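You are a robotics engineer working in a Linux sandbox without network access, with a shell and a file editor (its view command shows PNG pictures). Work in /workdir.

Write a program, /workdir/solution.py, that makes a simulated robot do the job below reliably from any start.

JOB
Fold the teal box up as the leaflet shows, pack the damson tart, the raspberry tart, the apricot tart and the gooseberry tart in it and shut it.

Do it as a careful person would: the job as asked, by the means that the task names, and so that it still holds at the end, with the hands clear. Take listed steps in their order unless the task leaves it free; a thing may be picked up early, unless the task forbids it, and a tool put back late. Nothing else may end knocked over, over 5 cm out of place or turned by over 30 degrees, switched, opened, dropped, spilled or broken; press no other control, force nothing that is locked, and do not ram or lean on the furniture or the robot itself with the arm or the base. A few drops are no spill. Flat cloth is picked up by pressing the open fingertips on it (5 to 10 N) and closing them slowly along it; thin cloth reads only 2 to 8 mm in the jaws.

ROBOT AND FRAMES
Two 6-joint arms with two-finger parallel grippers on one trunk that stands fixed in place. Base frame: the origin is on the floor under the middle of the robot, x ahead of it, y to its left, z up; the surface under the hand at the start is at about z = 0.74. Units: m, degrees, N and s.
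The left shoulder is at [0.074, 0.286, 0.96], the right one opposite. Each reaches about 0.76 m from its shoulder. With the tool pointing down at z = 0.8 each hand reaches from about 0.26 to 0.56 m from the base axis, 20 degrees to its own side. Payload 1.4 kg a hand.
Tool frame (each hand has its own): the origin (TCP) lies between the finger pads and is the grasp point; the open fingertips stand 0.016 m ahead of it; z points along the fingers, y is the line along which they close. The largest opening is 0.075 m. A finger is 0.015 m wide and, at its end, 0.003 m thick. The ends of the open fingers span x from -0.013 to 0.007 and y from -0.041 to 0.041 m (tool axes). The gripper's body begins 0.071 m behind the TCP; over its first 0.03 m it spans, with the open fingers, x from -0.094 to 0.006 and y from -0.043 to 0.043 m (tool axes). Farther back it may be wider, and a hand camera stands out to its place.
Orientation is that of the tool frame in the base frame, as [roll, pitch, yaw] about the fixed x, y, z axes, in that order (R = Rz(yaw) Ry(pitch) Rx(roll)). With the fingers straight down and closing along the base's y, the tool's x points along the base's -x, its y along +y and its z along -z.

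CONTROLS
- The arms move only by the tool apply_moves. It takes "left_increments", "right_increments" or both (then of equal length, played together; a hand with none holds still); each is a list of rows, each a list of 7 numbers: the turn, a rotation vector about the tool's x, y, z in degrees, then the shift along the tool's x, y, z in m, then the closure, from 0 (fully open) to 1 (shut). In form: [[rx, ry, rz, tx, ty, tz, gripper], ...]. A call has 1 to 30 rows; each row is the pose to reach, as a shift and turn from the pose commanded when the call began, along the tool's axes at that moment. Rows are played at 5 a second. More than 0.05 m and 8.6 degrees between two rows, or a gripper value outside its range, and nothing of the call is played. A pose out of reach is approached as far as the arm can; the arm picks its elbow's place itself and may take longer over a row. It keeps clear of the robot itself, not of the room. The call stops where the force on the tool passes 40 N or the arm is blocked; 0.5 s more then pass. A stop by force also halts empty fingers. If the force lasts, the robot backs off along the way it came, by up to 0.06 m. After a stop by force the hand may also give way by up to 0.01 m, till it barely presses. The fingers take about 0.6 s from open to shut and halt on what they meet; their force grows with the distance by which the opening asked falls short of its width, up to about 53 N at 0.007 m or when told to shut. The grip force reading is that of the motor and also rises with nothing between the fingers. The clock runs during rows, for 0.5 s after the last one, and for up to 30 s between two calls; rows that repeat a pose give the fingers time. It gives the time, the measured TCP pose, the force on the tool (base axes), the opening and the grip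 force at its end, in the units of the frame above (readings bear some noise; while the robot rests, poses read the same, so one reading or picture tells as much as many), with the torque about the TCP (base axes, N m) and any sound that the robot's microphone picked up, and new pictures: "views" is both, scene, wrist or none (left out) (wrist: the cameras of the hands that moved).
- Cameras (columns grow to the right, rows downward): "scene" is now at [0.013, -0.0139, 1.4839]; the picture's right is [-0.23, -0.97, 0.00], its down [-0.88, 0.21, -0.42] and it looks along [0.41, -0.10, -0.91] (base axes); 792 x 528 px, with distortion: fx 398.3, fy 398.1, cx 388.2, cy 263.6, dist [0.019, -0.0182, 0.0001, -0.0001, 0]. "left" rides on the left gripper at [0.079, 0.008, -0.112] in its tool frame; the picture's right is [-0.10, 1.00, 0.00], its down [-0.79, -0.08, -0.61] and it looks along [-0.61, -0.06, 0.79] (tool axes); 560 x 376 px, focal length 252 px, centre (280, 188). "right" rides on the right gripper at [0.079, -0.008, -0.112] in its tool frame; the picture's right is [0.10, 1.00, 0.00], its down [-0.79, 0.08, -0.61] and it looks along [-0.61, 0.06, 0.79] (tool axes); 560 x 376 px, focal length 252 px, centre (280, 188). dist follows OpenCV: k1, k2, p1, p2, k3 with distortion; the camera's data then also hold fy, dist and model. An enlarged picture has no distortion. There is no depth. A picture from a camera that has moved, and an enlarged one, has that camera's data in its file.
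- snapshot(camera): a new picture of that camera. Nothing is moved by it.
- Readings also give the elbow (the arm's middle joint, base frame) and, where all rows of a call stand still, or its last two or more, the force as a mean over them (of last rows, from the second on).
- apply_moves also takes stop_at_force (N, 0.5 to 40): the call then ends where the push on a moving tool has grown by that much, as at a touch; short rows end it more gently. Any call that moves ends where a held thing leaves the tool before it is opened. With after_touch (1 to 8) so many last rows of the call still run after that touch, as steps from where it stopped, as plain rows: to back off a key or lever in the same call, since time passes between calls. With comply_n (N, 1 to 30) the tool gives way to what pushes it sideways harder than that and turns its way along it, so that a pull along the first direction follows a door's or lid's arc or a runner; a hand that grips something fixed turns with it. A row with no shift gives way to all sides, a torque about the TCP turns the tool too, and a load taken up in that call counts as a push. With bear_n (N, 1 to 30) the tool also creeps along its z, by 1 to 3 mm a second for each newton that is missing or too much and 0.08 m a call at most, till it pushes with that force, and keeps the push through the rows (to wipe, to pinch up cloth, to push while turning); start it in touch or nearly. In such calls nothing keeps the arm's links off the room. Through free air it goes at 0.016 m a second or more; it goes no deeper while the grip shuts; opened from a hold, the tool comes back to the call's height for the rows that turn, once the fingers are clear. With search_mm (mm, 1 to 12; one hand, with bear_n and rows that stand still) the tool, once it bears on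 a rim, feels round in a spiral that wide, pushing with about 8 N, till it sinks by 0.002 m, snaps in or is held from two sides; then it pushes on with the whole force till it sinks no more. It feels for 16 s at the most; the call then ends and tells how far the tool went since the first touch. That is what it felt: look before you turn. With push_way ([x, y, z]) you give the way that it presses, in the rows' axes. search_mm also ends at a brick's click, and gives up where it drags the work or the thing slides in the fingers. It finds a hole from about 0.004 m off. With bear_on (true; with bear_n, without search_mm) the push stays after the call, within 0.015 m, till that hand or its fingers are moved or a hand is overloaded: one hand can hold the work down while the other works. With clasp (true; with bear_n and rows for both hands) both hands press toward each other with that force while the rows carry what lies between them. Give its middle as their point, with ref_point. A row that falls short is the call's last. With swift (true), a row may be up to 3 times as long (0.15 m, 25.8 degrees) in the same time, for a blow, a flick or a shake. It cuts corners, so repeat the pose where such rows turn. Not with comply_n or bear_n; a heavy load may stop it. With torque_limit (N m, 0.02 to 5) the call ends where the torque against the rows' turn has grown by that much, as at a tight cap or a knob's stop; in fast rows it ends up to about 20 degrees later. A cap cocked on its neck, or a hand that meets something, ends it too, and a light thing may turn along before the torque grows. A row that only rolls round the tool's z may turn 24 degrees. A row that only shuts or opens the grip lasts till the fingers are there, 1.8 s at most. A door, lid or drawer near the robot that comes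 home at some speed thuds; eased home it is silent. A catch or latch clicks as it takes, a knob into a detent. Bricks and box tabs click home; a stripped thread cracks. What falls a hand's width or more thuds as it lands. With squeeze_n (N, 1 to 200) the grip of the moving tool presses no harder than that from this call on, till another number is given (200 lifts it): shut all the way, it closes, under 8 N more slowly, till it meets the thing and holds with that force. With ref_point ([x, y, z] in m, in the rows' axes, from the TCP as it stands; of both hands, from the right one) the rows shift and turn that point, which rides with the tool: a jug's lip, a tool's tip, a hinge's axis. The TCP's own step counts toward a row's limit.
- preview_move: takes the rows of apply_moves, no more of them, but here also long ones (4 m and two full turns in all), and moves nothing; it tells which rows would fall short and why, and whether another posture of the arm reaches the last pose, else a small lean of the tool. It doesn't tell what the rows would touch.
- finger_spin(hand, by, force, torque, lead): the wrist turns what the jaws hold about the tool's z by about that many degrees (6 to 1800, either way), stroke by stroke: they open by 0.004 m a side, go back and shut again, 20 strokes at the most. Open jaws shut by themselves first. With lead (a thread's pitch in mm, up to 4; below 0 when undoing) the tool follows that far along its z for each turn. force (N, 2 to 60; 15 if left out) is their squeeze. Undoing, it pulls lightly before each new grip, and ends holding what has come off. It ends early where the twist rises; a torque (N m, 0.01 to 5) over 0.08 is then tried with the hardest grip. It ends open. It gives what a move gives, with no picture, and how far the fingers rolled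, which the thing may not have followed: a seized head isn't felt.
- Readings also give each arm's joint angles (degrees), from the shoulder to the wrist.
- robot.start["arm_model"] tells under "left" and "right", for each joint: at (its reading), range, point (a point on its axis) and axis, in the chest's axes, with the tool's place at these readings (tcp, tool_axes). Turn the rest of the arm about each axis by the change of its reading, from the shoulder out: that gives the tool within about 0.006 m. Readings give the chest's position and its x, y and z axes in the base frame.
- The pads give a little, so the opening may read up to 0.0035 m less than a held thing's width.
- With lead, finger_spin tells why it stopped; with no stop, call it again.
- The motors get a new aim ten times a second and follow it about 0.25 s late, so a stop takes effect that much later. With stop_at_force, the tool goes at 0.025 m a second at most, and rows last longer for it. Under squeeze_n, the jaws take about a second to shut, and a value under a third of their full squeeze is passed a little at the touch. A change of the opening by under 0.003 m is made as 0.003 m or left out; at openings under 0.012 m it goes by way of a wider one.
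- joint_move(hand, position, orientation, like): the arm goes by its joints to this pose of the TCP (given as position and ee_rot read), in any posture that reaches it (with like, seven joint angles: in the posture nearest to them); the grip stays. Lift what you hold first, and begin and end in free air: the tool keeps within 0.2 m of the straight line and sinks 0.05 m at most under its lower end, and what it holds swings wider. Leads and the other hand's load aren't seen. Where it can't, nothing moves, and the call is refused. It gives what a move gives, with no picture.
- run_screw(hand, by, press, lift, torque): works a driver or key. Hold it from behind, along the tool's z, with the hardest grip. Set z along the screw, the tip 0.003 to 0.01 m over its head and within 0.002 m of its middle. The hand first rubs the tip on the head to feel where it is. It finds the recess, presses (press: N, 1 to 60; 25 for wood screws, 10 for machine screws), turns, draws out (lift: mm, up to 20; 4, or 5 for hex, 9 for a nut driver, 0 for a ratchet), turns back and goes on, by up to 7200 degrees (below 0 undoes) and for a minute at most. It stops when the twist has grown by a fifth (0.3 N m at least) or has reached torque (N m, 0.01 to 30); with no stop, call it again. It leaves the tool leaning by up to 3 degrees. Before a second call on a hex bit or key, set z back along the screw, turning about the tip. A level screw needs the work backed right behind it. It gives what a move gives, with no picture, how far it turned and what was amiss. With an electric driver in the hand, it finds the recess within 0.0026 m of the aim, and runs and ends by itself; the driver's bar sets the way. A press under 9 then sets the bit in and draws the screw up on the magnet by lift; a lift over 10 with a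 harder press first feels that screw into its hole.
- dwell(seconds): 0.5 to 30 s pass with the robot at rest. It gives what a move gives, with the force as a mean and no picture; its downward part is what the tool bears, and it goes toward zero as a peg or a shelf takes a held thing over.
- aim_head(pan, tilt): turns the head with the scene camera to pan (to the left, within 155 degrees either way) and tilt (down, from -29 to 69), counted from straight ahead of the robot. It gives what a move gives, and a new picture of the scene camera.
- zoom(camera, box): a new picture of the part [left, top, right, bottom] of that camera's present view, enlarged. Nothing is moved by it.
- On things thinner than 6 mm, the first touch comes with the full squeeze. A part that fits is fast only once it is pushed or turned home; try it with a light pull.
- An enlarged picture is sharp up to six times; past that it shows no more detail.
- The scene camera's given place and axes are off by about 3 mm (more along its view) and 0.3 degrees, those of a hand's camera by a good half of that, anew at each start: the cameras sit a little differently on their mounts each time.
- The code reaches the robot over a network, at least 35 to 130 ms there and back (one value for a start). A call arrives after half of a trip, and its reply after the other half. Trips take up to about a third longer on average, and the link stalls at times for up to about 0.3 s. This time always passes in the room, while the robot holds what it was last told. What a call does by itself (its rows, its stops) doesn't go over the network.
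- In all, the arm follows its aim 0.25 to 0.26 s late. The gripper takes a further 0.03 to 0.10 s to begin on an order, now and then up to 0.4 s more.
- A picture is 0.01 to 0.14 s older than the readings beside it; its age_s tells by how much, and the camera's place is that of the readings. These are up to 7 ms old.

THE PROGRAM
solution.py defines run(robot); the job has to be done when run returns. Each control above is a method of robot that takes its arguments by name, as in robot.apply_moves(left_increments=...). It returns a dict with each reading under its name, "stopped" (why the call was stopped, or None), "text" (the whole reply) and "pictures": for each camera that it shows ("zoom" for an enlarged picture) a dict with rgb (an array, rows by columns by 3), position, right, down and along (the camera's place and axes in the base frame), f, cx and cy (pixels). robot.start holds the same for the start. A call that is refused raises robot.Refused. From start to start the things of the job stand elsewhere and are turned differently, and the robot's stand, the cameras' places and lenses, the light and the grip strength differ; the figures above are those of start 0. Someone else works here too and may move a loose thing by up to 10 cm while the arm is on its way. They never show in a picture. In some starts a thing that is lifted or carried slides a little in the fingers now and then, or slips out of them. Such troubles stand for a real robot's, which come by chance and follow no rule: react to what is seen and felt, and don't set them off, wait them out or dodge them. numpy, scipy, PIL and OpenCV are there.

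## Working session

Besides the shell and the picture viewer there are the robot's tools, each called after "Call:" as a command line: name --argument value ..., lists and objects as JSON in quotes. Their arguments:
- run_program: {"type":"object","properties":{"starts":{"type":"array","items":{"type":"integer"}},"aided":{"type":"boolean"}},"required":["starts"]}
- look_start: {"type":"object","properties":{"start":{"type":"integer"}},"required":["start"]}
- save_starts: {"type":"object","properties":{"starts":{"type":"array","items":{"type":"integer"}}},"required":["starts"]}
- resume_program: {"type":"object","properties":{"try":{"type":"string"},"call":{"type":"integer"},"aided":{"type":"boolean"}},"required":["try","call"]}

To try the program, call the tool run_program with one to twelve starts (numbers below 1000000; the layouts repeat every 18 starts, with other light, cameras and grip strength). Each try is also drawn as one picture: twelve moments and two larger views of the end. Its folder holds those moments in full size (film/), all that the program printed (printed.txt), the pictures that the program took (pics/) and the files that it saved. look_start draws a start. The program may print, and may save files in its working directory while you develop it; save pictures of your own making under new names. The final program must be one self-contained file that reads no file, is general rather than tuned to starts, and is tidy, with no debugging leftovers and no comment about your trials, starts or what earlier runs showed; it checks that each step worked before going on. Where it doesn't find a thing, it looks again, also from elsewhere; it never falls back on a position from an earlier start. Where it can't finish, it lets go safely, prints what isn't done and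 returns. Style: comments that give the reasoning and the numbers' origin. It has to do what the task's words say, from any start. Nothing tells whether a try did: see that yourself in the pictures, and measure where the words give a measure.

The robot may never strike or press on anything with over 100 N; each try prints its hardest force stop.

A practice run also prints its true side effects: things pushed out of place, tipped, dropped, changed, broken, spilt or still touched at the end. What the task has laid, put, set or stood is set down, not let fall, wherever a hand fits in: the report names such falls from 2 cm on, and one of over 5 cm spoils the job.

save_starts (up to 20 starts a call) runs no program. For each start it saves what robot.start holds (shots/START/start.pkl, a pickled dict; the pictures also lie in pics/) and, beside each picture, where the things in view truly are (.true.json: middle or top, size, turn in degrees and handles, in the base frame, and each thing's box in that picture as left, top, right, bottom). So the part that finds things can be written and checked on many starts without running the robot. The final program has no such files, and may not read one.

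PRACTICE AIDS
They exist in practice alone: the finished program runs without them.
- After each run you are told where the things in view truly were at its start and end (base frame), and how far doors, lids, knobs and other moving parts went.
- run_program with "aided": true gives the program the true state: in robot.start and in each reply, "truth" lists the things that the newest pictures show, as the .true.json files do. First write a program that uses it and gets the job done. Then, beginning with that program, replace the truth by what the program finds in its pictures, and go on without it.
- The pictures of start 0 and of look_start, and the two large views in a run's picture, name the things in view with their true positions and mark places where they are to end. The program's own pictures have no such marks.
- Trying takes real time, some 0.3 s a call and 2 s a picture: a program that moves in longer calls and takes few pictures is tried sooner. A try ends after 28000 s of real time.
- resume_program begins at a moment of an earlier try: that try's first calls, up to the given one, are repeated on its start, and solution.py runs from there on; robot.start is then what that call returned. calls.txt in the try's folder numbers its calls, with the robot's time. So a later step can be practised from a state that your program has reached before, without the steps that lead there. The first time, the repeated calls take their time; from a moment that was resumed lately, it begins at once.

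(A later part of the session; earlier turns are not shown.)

```bash
cd /workdir; cat main.py; cat exp.py; cat keep/exp_whole.py; cat tools/build.sh
```

```text
Run 057/058 (start 25): fingertip drag works (lag 34mm). Pinch with g12 failed to yield crease, g16 ok -> try lateral push ff. Hand-cam probe: tip x exact under load (readings show -10), real tip ~1.7mm lower than TIP.
tools/build.sh [RUN CALL] embeds state for resume; tools/p.sh prints last run.
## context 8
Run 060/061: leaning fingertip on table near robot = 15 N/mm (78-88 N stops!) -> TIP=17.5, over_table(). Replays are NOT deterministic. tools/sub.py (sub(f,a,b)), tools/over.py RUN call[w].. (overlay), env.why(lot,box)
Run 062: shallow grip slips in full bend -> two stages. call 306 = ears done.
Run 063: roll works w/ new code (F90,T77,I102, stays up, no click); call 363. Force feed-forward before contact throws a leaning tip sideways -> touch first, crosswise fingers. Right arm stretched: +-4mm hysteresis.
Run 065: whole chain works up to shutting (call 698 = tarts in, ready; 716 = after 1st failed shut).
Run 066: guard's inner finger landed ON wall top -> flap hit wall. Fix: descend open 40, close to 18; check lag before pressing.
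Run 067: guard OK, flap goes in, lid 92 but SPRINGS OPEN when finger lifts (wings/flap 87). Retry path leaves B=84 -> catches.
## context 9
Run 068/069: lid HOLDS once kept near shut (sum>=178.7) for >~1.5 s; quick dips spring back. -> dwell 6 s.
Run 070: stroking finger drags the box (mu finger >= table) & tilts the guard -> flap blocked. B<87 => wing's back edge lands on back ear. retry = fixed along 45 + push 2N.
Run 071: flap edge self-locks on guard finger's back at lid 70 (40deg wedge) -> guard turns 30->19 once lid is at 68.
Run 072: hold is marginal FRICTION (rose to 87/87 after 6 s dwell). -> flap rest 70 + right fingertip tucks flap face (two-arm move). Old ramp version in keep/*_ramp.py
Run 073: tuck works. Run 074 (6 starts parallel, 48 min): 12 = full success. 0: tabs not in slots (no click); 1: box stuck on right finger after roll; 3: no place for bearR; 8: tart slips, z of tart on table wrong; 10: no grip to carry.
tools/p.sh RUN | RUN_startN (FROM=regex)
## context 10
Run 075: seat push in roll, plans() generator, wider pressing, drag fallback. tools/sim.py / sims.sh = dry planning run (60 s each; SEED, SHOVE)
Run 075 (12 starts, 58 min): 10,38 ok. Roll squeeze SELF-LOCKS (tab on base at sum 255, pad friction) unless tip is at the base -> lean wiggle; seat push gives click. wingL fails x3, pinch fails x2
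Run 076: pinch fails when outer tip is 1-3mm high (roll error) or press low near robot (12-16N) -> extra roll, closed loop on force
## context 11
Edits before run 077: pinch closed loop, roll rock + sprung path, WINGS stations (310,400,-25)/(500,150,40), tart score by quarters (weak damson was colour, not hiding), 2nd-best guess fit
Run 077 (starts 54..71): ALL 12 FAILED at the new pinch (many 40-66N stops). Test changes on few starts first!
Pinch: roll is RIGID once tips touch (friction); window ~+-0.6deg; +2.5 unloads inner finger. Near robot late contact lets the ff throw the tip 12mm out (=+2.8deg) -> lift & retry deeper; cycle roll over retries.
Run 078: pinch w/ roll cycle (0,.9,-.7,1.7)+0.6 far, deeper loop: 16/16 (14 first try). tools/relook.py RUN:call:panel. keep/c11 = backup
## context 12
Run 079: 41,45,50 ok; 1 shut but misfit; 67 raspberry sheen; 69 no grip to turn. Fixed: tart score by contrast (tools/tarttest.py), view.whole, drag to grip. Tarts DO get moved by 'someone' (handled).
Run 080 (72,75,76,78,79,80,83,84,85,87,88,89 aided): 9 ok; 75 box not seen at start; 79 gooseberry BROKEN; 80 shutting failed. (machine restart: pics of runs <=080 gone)
Run 081: head cam can be 9mm off -> level first. Tart soft: 45mm at 3N, 41 at 6N, no break by grip; closed fingers pressing on it break it.
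Run 082 (resume 080_start80@728): shut held; but lid lags 3-5deg, tucker lags 3.4mm -> flap only 91-101 (marginal). -> push ff 2.5N +2mm; retry slides out to along 85; check after home


def run(robot):
    job = Job(robot)
    steps = job.steps()
    try:
        job.begin()
        while steps:
            job.until(*steps[0])
            steps.pop(0)
    except job.troubles as trouble:
        print("Gave up (%s). Not done: %s." % (trouble, ", ".join(dict.fromkeys(step[0] for step in steps))))
        with contextlib.suppress(*job.troubles):
            job.withdraw()
def snap(job, tag=''):
    job.head.view(job.box(np.array(list(itertools.product((-90, 90), (-110, 110), (0, 130))), float)), 5); T = {NAMES[t['name'][9:]]: t['now'] for t in job.rig.robot.truth if 'now' in t}
    e = lambda a: (job.box.local(a.tool(TIP)) - job.box.local(a.way.tool(TIP)))[1:]; b = truth(job)[0]
    print('   ', tag, job.rig.robot.pics, 'B%.0f L%.0f F%.0f' % tuple(T.get(k, -1) for k in ('back', 'lid', 'flap')), 'l', e(job.left), 'r', e(job.right), 'box %.0f' % job.box.local(b.p)[1] if b else '')
def main(job):
    job.look(); move = job.rig.move
    def moved(arm, ways, *a, **k):
        r = move(arm, ways, *a, **k)
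        if sys._getframe(1).f_code.co_name in ('tuck', 'shut'): snap(job, arm.name[0])
        return r
    job.rig.move = moved; tog = job.rig.together
    def together(a, b): tog(a[:9], b[:9]); snap(job, 'mid'); tog(a[9:], b[9:]); snap(job, 'end')
    job.rig.together = together; tuck = job.tuck
    def spoiled(tucker, closer):
        tucker.legs[3] = [Way(w.tool + job.box.R @ vec(0, -12, 0), 0) for w in tucker.legs[3]]; job.tuck = tuck; tuck(tucker, closer)
    job.tuck = spoiled
    what, done, *act = job.steps()[19]; job.until(what, done, *act, tries=3)
def trace(job):
    move = job.rig.move
    def traced(arm, ways, *a, **k):
        stop = move(arm, ways, *a, **k); f = sys._getframe(1)
        if f.f_code.co_name == 'roll_front' and 'squeeze_n' in k:
            T = truth(job)[1]; say('[%d o%.1f T%.0f/%.0f%s]' % (k['squeeze_n'], arm.opening, T['top'], T['front'] + T['top'] + T['inner'], ' C' * job.rig.reply['text'].count('click')))
        if f.f_code.co_name == 'pinch' and 'squeeze_n' in k: w = arm.way; say('F%.0f/%.0f' % (arm.force[2], -w.tool.local(arm.tool(TIP))[1] * np.sign(w.at[1])))
        if f.f_code.co_name == 'jaws' and f.f_back.f_code.co_name == 'pinch': say('o%.0f' % arm.opening)
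        return stop
    job.rig.move = traced
def main(job):
    trace(job); job.begin(); do(job)
# usage: build.sh [RUN CALL]
cd /workdir && python3 - "$@" <<'P'
import sys,glob,pickle
t='\nSTATE = None\n'
if len(sys.argv)>2:
    S=pickle.load(open(glob.glob('runs/%s%s'%(sys.argv[1],'' if 'start' in sys.argv[1] else '*'))[0]+'/states.pkl','rb')); t='\nSTATE = %r\nCALL = %s\n'%(S[int(sys.argv[2])],sys.argv[2])
s=''.join(open(f).read() for f in 'core.py model.py sight.py paths.py steps.py dev.py exp.py'.split())+t
open('solution.py','w').write(s); exec(s)
P
```

```bash
cd /workdir && cat steps.py
```

```text
# ---------------------------------------------------------------- the job

# Where the box best lies for each part of the job, as (x, y, yaw): from charts of the arms' reach.
WALLS, WINGS, PACKING = [(360, 240, 10)], [(310, 400, -25), (500, 150, 40)], [(420, 140, 15)]
DETOURS = sorted(itertools.product(range(-90, 91, 10), range(-120, 201, 20), range(-40, 41, 5)),
                 key=lambda detour: np.linalg.norm(vec(*detour) / (15, 30, 8)))
PARKED = vec(-72, 10, 80, 75, 90, 0)  # out to the side, where the head sees past the arm
GAZES = ((10, 60), (30, 56), (-15, 56))
SIGN_HEIGHT = 290.0
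LOCKED = {"sideL": 89.0, "sideR": 89.0, "fearL": 90.0, "fearR": 90.0, "front": 90.0, "top": 86.0, "inner": 93.0}
LID_GUESSES = [{"back": back, "lid": lid, "flap": 70 if back + lid < 168 else 90}
               for back in (50, *range(26, 91, 8)) for lid in (50, *range(-2, 95, 3))]


def along(outline, spacing):
    return np.vstack([np.linspace(a, b, int(np.linalg.norm(b - a) / spacing) + 2) for a, b in zip(outline, np.roll(outline, -1, 0))])


def depth_in(outline, place):
    return cv2.pointPolygonTest(np.float32(outline[:, :2]), tuple(map(float, place[:2])), True)


def onward(arm, ways):
    """A path from that point on at which the hand is."""
    return ways[np.argmin([np.linalg.norm(difference(way.tool, arm.tool)) for way in ways]):]


def merit(plans):
    return min(plan.merit for plan in plans) if plans else -np.inf


class Job:
    def __init__(self, robot):
        self.rig, self.troubles = Rig(robot), (Failed, robot.Refused)
        self.left, self.right, self.head = self.rig.left, self.rig.right, Head(self.rig)
        self.box, self.angles, self.guesses = None, dict.fromkeys(PANELS, 0.0), []
        self.table, self.boards, self.signs, self.tarts = None, [], [], {}
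        self.map, self.things, self.pressed = None, np.zeros((0, 3)), False
        self.rolls = {name: itertools.cycle((0, 0.9, -0.7, 1.7)) for name in PANELS}

    # ------------------------------------------------------------ looking

    def look(self):
        """Find the box, its panels' angles and what stands round it anew, with the arms out of the way."""
        self.park(self.left)
        self.park(self.right)
        for attempt, gaze in enumerate(GAZES[:1] + GAZES):
            self.head.aim(gaze)
            wide = self.head.view()
            self.map = TableMap(wide)
            # The box is sought in the shape that it should have, and in that of the first guess at another.
            shapes = [{**self.angles, **guess} for guess in [{}] + self.guesses[:1]]
            if all(found := [self.map.find_box(shape, None if attempt else self.box) for shape in shapes]):
                view = self.head.view(np.vstack([self.map.teal_patch(), found[0](card_points(self.angles))]))
                view.whole = wide
                score, box, angles = max((sight_box(view, box, self.angles, self.guesses) for box in (self.box, *found) if box),
                                         key=lambda seen: seen[0])
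                if score > (0.55 if attempt else 0.75):  # a right fit finds nine tenths of the borders, a wrong one a third
                    self.box, self.angles, self.guesses = box, {**angles, **(LOCKED if angles["front"] > 80 else {})}, []
                    self.table, boards, self.signs = self.map.survey(box, angles, self.table)
                    # A shadow beside the board would add to it, so its outline is kept while all of that is still dark.
                    self.boards = [next((old for old in self.boards if min(depth_in(new, point) for point in old) > -9), new)
                                   for new in boards]
                    self.tarts = {name: place for name in FILLINGS if (place := self.find_tart(wide, name)) is not None}
                    return self.take_stock()
            self.guesses = self.guesses or [{name: a} for name in PANELS if self.angles[name] > 5 for a in range(0, 121, 4)]
        raise Failed("the box is not to be seen")

    def find_tart(self, view, name, near=None):
        """A tart's place, in the box, on the board or on the table; None if the picture doesn't show it."""
        place = vec(430, 0, TABLE + BOARD) if near is None else near
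        for reach, cell in ((480, 2.0) if near is None else (30, 1.0), (12, 0.7)):
            place, score = find_tart(view, name, place, reach, cell, self.table)
            inside = np.abs(self.box.local(place)[:2]).max() < SIDE_CREASE
            # One whose middle is off the board by less than its radius leans on the board's edge.
            over = max((depth_in(board, place) for board in self.boards), default=-np.inf)
            place[2] = TABLE + (CARD if inside else np.interp(over, (-26, -16, 4), (0, BOARD / 2, BOARD)))
        return place if score > 0.35 else None  # a tart scores 0.55 or more, anything else about 0.2

    def hand_picture(self, arm):
        self.rig.wait(0.5)  # the picture is older than the readings
        return self.rig.zoom(arm.name, (0, 0), self.rig.robot.start["pictures"][arm.name]["rgb"].shape[1::-1])

    def hand_view(self, arm):
        picture = self.hand_picture(arm)
        return View(picture, arm.tool * arm.mount)

    def seek(self, name):
        """Look from several sides, with the hands' cameras, for a tart that the head doesn't see."""
        for arm in (self.right, self.left):
            for tool in self.viewpoints(arm, 5):
                if name not in self.tarts:
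                    self.go(arm, Way(tool, FULL_OPENING))
                    if (place := self.find_tart(self.hand_view(arm), name)) is not None:
                        self.tarts[name] = place
            self.park(arm)
        if name not in self.tarts:
            raise Failed("the %s tart is not to be seen" % name)

    def box_moved(self):
        return TableMap(self.head.view(self.box(card_points(self.angles)), 60)).astray(self.box, self.angles, self.map) > 500

    def take_stock(self):
        """Points on all that stands round the box. A sign is taken for a wall on its foot, though it leans back."""
        things = [TART_SKIN + place for name, place in self.tarts.items() if not self.is_packed(name)]
        things += [along(board, 8) + BOARD * EZ for board in self.boards]
        things += [along(sign, 20) + height * EZ for sign in self.signs for height in np.arange(0, SIGN_HEIGHT, 20)]
        things = np.vstack(things + [np.zeros((0, 3))])
        self.things = things[things[:, 0] < 760]

    def is_packed(self, name):
        """Whether a tart stands in one quarter of the box, clear of where the wings and the flap will come down."""
        return name in self.tarts and np.abs(self.box.local(self.tarts[name]) - SPOTS).max(1).min() < 12

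    def expect(self, **angles):
        """Note the angle at which a panel should come to rest. The next look searches all others as well."""
        self.angles.update(angles)
        self.guesses = [{name: a} for name in angles for a in range(0, 125, 2)]

    def viewpoints(self, arm, count):
        """Poses from which a hand sees the blank, chosen to tell the most about the arm's errors."""
        random, points, found = np.random.default_rng(0), self.obstacles(), []
        for _ in range(4000):
            # The camera sees best 22 degrees off the tool's axis, just past the fingertips.
            target, distance = self.box((0, random.uniform(-90, 150), 0)), random.uniform(230, 400)
            R = turn((*random.normal(0, 28, 2), 0)) @ turn(random.uniform(-120, 120) * EZ) @ axes(-EZ, -EX)
            tool = placed(target, R, vec(79, 0, -112) + distance * vec(-0.37, 0, 0.93))
            if (len(found) < 250 and R[2, 0] * 0.37 - R[2, 2] * 0.93 > 0.6 and tool(TIP)[2] > TABLE + 70
                    and arm.margin(Way(tool)) > 6 and self.rig.clearance(arm, tool, FULL_OPENING, points) > 50):
                q = arm.joints(Way(tool))
                # A turn of each joint, and a shift of the foot, move the tool so.
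                slopes = np.c_[np.stack([difference(arm.pose(q + change), tool) for change in np.eye(6)], 1), np.eye(6, 3)]
                slopes /= VIEW_NOISE[:, None] * (distance / 250) ** 2
                found.append((q, slopes.T @ slopes))
        certainty, chosen = np.diag(ERROR_SPREAD[:9] ** -2.0), []
        while found and len(chosen) < count:
            q, gain = found.pop(int(np.argmax([np.linalg.slogdet(certainty + gain)[1] for _, gain in found])))
            certainty = certainty + gain
            chosen.append(q)
        tour = [arm.q]
        while chosen:
            tour.append(chosen.pop(int(np.argmin([np.abs(q - tour[-1]).max() for q in chosen]))))
        return [arm.pose(q) for q in tour[1:]]

    def calibrate(self, arm):
        """Learn where a hand truly is, from its own camera's views of the flat blank."""
        box, shots = self.box, []
        for tool in self.viewpoints(arm, 12):
            self.go(arm, Way(tool, FULL_OPENING))
            picture = self.hand_picture(arm)
            shots.append((arm.q, picture))
        self.look()
        if len(shots) < 8 or np.abs(difference(self.box, box)).max() > 2:
            raise Failed("the blank was moved meanwhile")
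        arm.calibrated = fit_arm(arm, shots, box) >= 0.7 * len(shots)
        if not arm.calibrated:
            arm.correct(USUAL_ERROR)
        arm.take(self.rig.reply)
        arm.settle()
        self.rig.sync(arm)

    # ------------------------------------------------------------ getting about

    def obstacles(self):
        return np.vstack([self.things, self.box(card_points(self.angles))]) if self.box else self.things

    def go(self, arm, way):
        arm.parked = False
        self.rig.travel(arm, way.tool, way.opening, self.obstacles())

    def park(self, arm):
        if not arm.parked:
            self.go(arm, Way(arm.pose(PARKED), arm.way.opening))
            self.rig.sync(arm)
            arm.parked = True

    def approach(self, plan):
        """Go to where a path begins, and see that nobody has moved the box meanwhile. Gives the arm and the other legs."""
        self.go(plan.arm, plan.legs[0][0])
        if self.box_moved():
            raise Failed("the box has been moved")
        return plan.arm, *plan.legs[1:]

    def reach(self, arm, ways, **options):
        """A leg on which the hand should meet nothing hard."""
        if self.rig.move(arm, ways, **options):
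            raise Failed("the %s hand met something" % arm.name)

    def withdraw(self):
        """Ease off, let go and draw each hand back along its fingers."""
        for arm in (self.right, self.left):
            if arm.tool(TIP)[2] < TABLE + 200 and not arm.parked:
                tool, opening = arm.tool, min(arm.opening + 16, FULL_OPENING)
                self.rig.move(arm, [Way(tool)])
                self.rig.jaws(arm, opening)
                self.rig.move(arm, [way for back in (20, 45) if arm.margin(way := backed_off(Way(tool, opening), back)) > -1], step=12)

    def attempt(self, what, act, *details):
        """Whether an act ran its course. If not, the hands are drawn back."""
        try:
            act(*details)
            return True
        except self.troubles as trouble:
            print("%s: %s" % (what, trouble))
            with contextlib.suppress(*self.troubles):
                self.withdraw()
            return False

    def until(self, what, done, act, *details, tries=12):
        """Act until a new look shows the thing done."""
        for _ in range(tries):
            if done():
                return
            self.attempt(what, act, *details)
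            if not any(self.attempt(what, self.look) for _ in range(3)):
                raise Failed(what)
        if not done():
            raise Failed(what)

    # ------------------------------------------------------------ placing the box

    def choose(self, box, lots, least):
        """The best plan from a lot of paths, for the box at a place, or from each of two lots for two hands at once."""
        def plans(lot, *other):
            return lot.plans(self.rig, box, self.things, least, *other)

        alone, best = list(itertools.islice(plans(lots[-1]), 1)), []
        if len(lots) == 1 or not alone:
            return alone
        for first in plans(lots[0]):
            if merit([first] + alone) <= merit(best):
                break
            if second := next(plans(lots[1], first.arm.bulk_at(first.legs[-1][-1].tool)), None):
                best = max(best, [first, second], key=merit)
        return best

    def footing(self, box):
        """How well the table bears the base, and the lid once its turn has come, where the head sees them."""
        borne = [(x, y, 0) for x in (-75, 75) for y in (-75, FLAP_CREASE if self.angles["bearL"] > 60 else 75)]
        return box(borne)[:, 0].min() - max(self.table[0][0], STAND - 5)

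    def free_room(self):
        """A function that tells how far the box at a place, with its lid laid down, is from all else."""
        card = card_points({**self.angles, "back": 0, "lid": 0})
        things = cKDTree(np.vstack([self.things[:, :2], (9000, 0)]))
        return lambda box: things.query(box(card)[:, :2], distance_upper_bound=50)[0].min()

    def place_for(self, stations, lots):
        """The best of the free places near some stations from which the paths can be followed, and its merit.

        Without stations, it is a place at half the arms' reach where the box is turned as it is now.
        """
        room, best = self.free_room(), (-np.inf, None, -np.inf)
        for station in stations or [(410, max(self.box.p[1], 180), self.box.yaw)]:
            count = 0
            for detour in (detour for detour in DETOURS if stations or not detour[2]):
                if count >= (5 if best[2] > 2.5 else 25) or best[0] > 4.5:
                    break
                x, y, yaw = vec(*station) + detour
                box = level(x, y, TABLE, yaw)
                if self.footing(box) > 5 and room(box) > 15 and (plans := self.choose(box, lots, 3)):
                    found = merit(plans) - np.linalg.norm(vec(*detour) / (40, 80, 20)), box, merit(plans)
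                    best, count = max(best, found, key=lambda entry: entry[0]), count + 1
        return best[1:]

    def arrange(self, stations, *lots, content=5.0):
        """Plans for some lots of paths. The box stays where it is, unless it would lie much better near a station.

        It is slid by a wall. Until one stands up within reach, it is dragged under a fingertip, which can't turn it.
        """
        flat = max(self.angles["sideL"], self.angles["sideR"]) < 12
        for shifts in range(4):
            here = self.footing(self.box) > -15 and self.choose(self.box, lots, 1)
            if merit(here) >= content - 3 * (shifts + flat):
                return here
            goal, there = self.place_for(None if flat else stations, lots)
            if merit(here) >= there - 2 - 2 * shifts or here and np.abs(difference(goal, self.box) * (1, 1, 1, 3, 3, 3)).max() < 7:
                break
            if flat or not self.shift(goal, carrying, self.handle):
                if not flat:
                    goal = self.angles["front"] < 80 and self.place_for(None, [carrying(self.angles, [Frame()])])[0]
                if not (goal and np.linalg.norm(goal.p - self.box.p) > 12 and self.shift(goal, dragging, self.drag)):
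                    break
            self.look()
        if here := self.choose(self.box, lots, 0):
            return here
        raise Failed("there is no place where the hands can get at the box")

    def shift(self, goal, paths, slide):
        """Slide the box toward a place, round what is in the way, as far as one grip reaches. Tells whether it could."""
        room, middle = self.free_room(), self.box.toward(goal, 0.5)
        routes = [[a.toward(b, t) for a, b in ((self.box, via), (via, goal)) for t in np.linspace(0.2, 1, 5)]
                  for via in (middle, Frame(self.box.p, goal.R), Frame(goal.p, self.box.R), middle + 50 * EY, middle + -40 * EX)]
        for count in (10, 7, 5, 3):
            for route in sorted(routes, key=lambda route: -min(*map(room, route), 12)):
                poses = [self.box.inverse() * pose for pose in [self.box] + route[:count]]
                if (min(map(room, route[:count])) > min(room(self.box), 6) - 2
                        and (plans := self.choose(self.box, [paths(self.angles, poses)], 1))):
                    if self.angles["front"] < 80:
                        self.guesses = [{name: a} for name in ("sideL", "sideR") for a in range(0, 125, 2)]
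                    slide(*plans)
                    self.box = route[count - 1]
                    return True
        return False

    def drag(self, plan):
        arm, slide, away = self.approach(plan)
        self.reach(arm, slide[:1], step=8, squeeze_n=15)
        self.rig.move(arm, slide[1:], step=12)
        self.rig.move(arm, away)

    def handle(self, plan, seconds=0, squeeze=30):
        """Grip the card, go out along a path, stay there while the crease takes a set, come back and let go."""
        arm, around, out, back, away = self.approach(plan)
        self.reach(arm, around, step=10, squeeze_n=squeeze)
        self.rig.jaws(arm, 0, rows=1)
        self.rig.move(arm, out[:1], step=4, holding=True)  # the jaws are slow to follow a panel that turns in them
        if self.rig.move(arm, out[1:], step=18, holding=True):
            back = onward(arm, back)
        elif seconds:
            self.rig.wait(seconds)
        self.rig.move(arm, back, holding=True)
        self.rig.jaws(arm, away[0].opening, rows=2)
        self.rig.move(arm, away)

    # ------------------------------------------------------------ folding

    def pinch(self, name):
        plan, = self.arrange(WALLS, pinching(name, self.angles))
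        rig, (arm, press, touch, stroke, release, away) = self.rig, self.approach(plan)
        self.expect(**{name: 16.0})
        # Both fingers bear only within a degree of roll, so each new try has another. Far out, the arm's links bend.
        roll, deeper = next(self.rolls[name]) + 0.6 * name.endswith("R"), 0.0

        def amended(way, opening=None):
            R = way.tool.R @ turn(-roll * np.sign(way.at[1]) * EX)
            return Way(placed(way.tool(way.at) - deeper * EZ, R, way.at), way.opening if opening is None else opening, way.force, way.at)

        # Close to the robot the arm is stiff, so that a small error in height takes much of the press.
        for tries in (3, 2, 1, 0):
            stop = rig.move(arm, map(amended, press), step=5, squeeze_n=17)
            if not tries or not stop and arm.force[2] > 24:
                break
            rig.move(arm, [amended(press[0]), plan.legs[0][0]], step=5)
            deeper += -0.7 if stop else 1.0
        rig.move(arm, [amended(touch[0])] * 2, step=8)
        rig.jaws(arm, 0, rows=1)
        rig.move(arm, [amended(way, 0) for way in stroke + stroke[-1:]])
        arm.way.opening = stroke[-1].opening
        rig.move(arm, release * 2, step=10)
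        rig.move(arm, away, step=15)

    def bend(self, name, stations, steadied=False):
        """Bend a panel; the right hand may steady the box meanwhile, where the table alone would let it turn."""
        lots = [pressing(self.angles, 6, "right"), bending(name, self.angles, 0)] if steadied else [bending(name, self.angles)]
        plans = self.arrange(stations, *lots, content=5 if self.angles["sideL"] > 35 else -3)
        if steadied:
            self.press(plans[0])
        try:
            self.handle(plans[-1], 7)
        finally:
            self.expect(**{name: 82.0})
        if steadied:
            self.ease_off(plans[0])

    def press(self, plan):
        arm, down = self.approach(plan)
        self.rig.move(arm, down + down[-1:], step=6, squeeze_n=15)
        if arm.tool(TIP)[2] < TABLE + WALL - 5:
            raise Failed("the fingers slid off the wall")

    def ease_off(self, plan):
        self.rig.move(plan.arm, plan.legs[1][1::-1] + plan.legs[0], step=8)

    def raise_side(self, name):
        if self.angles[name] < 13:
            self.pinch(name)
        else:
            self.bend(name, WALLS)

    def roll_front(self):
        holder, roller = self.arrange(WALLS, holding(self.angles), rolling(self.angles))
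        rig, (left, around, tipped, upright) = self.rig, self.approach(holder)
        self.reach(left, around, step=10, squeeze_n=30)
        rig.jaws(left, 0, rows=1)
        rig.move(left, upright + tipped, step=8)
        right, (hover, under, roll, rock, up, seat, away) = roller.arm, roller.legs
        self.go(right, hover[0])
        self.reach(right, under, step=10, squeeze_n=30)
        before = {name: self.angles[name] for name in LOCKED}
        # Unless the tabs hold it, the wall springs back to 70 degrees or less.
        self.guesses = [{**before, "front": front, "top": 0.58 * curl, "inner": 0.42 * curl}
                        for front in (52, *range(0, 73, 4)) for curl in (100, *range(0, 121, 10))] + [LOCKED]
        self.angles.update(LOCKED)
        rig.move(left, upright, step=8)
        for way in roll:
            rig.move(right, [way], step=10)
        for squeeze in (40, 53, 53):
            rig.move(right, rock, step=10, squeeze_n=squeeze)
            if right.opening < 11.5:  # the finished wall is 9.6 mm thick
                rig.jaws(right, up[0].opening)
                rig.move(right, up * 2, step=8)
                rig.jaws(right, 0, squeeze_n=30)
                rig.move(right, seat, step=10, squeeze_n=10)  # the pads slide on the front wall, and take the inner one along
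                break
        rig.jaws(right, right.opening + 7)
        rig.move(right, away)
        rig.move(left, [Way(upright[0].tool, 0)])
        rig.jaws(left, 30)
        rig.move(left, [Way(upright[0].tool + 45 * EZ)])

    def lock_front(self):
        """Roll the front wall over the ears; once it stays there, press its tabs home. If they don't click, they missed the slots."""
        self.pressed = self.angles["front"] > 80 and not self.pressed
        if not self.pressed:
            return self.roll_front()
        plan, = self.arrange(WALLS, pressing(self.angles, 28, "left"), content=0)
        self.press(plan)
        self.ease_off(plan)

    def raise_back(self):
        plan, = self.arrange(WALLS, tipping(self.angles))
        try:
            self.handle(plan, 7, squeeze=40)
        finally:
            self.expect(back=32.0)

    # ------------------------------------------------------------ packing and shutting

    def pack(self):
        """Carry the first tart that isn't in its place yet."""
        rig, waiting = self.rig, [name for name in FILLINGS if not self.is_packed(name)]
        if waiting[0] not in self.tarts:
            self.seek(waiting[0])
        places = [self.tarts[name] for name in waiting if name in self.tarts]
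        packed = [self.box.local(place) for name, place in self.tarts.items() if name not in waiting]
        plan, = self.arrange(PACKING, Packing(places, packed, self.angles), content=-2)
        arm, (hover, down, carry, put, away) = plan.arm, plan.legs
        self.go(arm, hover[0])
        place = self.find_tart(self.hand_view(arm), waiting[0], places[0])
        if place is None or np.linalg.norm(place - places[0]) > 12:
            raise Failed("the %s tart has been moved" % waiting[0])
        pick = Way(down[0].tool + (place - places[0]))
        # Pastry keeps a dent from 7 N on. The jaws come near first, since they close slowly under so small a force.
        self.reach(arm, [pick] * 2, step=10, squeeze_n=3)
        rig.jaws(arm, TART_WIDTH + 8, rows=1)
        rig.jaws(arm, 0, rows=1)
        if not TART_WIDTH - 12 < arm.opening < TART_WIDTH + 2:
            raise Failed("the %s tart isn't between the fingers" % waiting[0])
        if rig.move(arm, carry, holding=True) or self.box_moved():
            rig.move(arm, onward(arm, carry[::-1]), holding=True)
            put, away = [pick], hover
        rig.move(arm, put * 2, step=8, holding=True)
        rig.jaws(arm, away[0].opening)
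        rig.move(arm, away, step=12)

    def shut(self):
        """Bring the lid down, and hold it there while its creases take a set."""
        if self.angles["back"] + self.angles["lid"] > 168:  # the flap is in already
            closer, = self.arrange(PACKING, pressing(self.angles, 6, "left", 0), content=0)
            self.press(closer)
            away = closer.legs[1][0], closer.legs[0][0]
        else:
            tucker, closer = self.arrange(PACKING, tucking(self.angles), closing(self.angles), content=2)
            self.tuck(tucker, closer)
            away = closer.legs[-1]
        self.angles, self.guesses = {**self.angles, "back": 87.5, "lid": 92.0, "flap": 90.0}, LID_GUESSES
        self.rig.wait(12)
        self.rig.move(closer.arm, away[:1], step=3)
        self.rig.move(closer.arm, away[1:])

    def tuck(self, tucker, closer):
        rig, (right, down, out, inward, off) = self.rig, self.approach(tucker)
        self.reach(right, down + down[-1:], step=8, squeeze_n=8)
        left, (hover, over, lower, home, _) = closer.arm, closer.legs
        self.go(left, hover[0])
        self.guesses = LID_GUESSES

        def check():
            """The finger comes to rest within 2 mm of its aim, unless card stands on card, which mustn't be forced."""
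            if left.tool(TIP)[2] > left.way.tool(TIP)[2] + 4.5:
                rig.move(right, [backed_off(right.way, 40)])
                rig.move(left, over[:-6:-1], step=12)
                raise Failed("the lid caught on a wall")

        rig.move(left, over, step=12)
        rig.move(right, out, step=15)
        rig.move(left, lower[:1] * 2, step=8)
        check()
        rig.move(right, inward[:1], step=8)
        rig.together(lower + lower[-1:], inward + inward[-1:])
        check()
        rig.move(right, off, step=10)
        rig.move(left, home, step=4)
        check()

    # ------------------------------------------------------------ the leaflet's steps

    def steps(self):
        """Each as (what is to be done, whether it is, how, details)."""
        def stands(name, least):
            return lambda: self.angles[name] > least

        steps = [("learning the %s arm" % arm.name, lambda arm=arm: arm.calibrated, self.calibrate, arm) for arm in (self.left, self.right)]
        steps += [("raising the sides", stands(name, 72), self.raise_side, name) for name in ("sideL", "sideR")]
        steps += [("turning the front ears in", stands(name, 74), self.bend, name, WALLS) for name in ("fearL", "fearR")]
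        steps += [("rolling the front wall over", lambda: self.pressed and self.rig.clicks and self.angles["front"] > 80, self.lock_front)]
        steps += [("turning the back ears in", stands(name, 76), self.bend, name, WALLS, True) for name in ("bearR", "bearL")]
        steps += [("loosening the wings", stands(name, 12), self.pinch, name) for name in ("wingL", "wingR")]
        steps += [("raising the back wall", stands("back", 24), self.raise_back)]
        steps += [("folding the wings and the flap", stands(name, least), self.bend, name, station)
                  for name, least, station in (("wingR", 81, WINGS), ("wingL", 81, WINGS), ("flap", 60, PACKING))]
        steps += [("packing the %s tart" % name, lambda count=count: all(map(self.is_packed, list(FILLINGS)[:count])), self.pack)
                  for count, name in enumerate(FILLINGS, 1)]
        return steps + [("shutting the lid", lambda: self.angles["back"] + self.angles["lid"] > 177.5 and not any(map(self.is_packed, FILLINGS)),
                         self.shut)]

    def begin(self):
        """Find the flat blank, and set the head's camera right by it."""
        self.park(self.left)
        self.park(self.right)
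        for gaze in GAZES[:1] + GAZES:
            self.head.aim(gaze)
            self.box = self.head.level()
            if self.box:
                return self.look()
        raise Failed("the blank is not to be seen")
```

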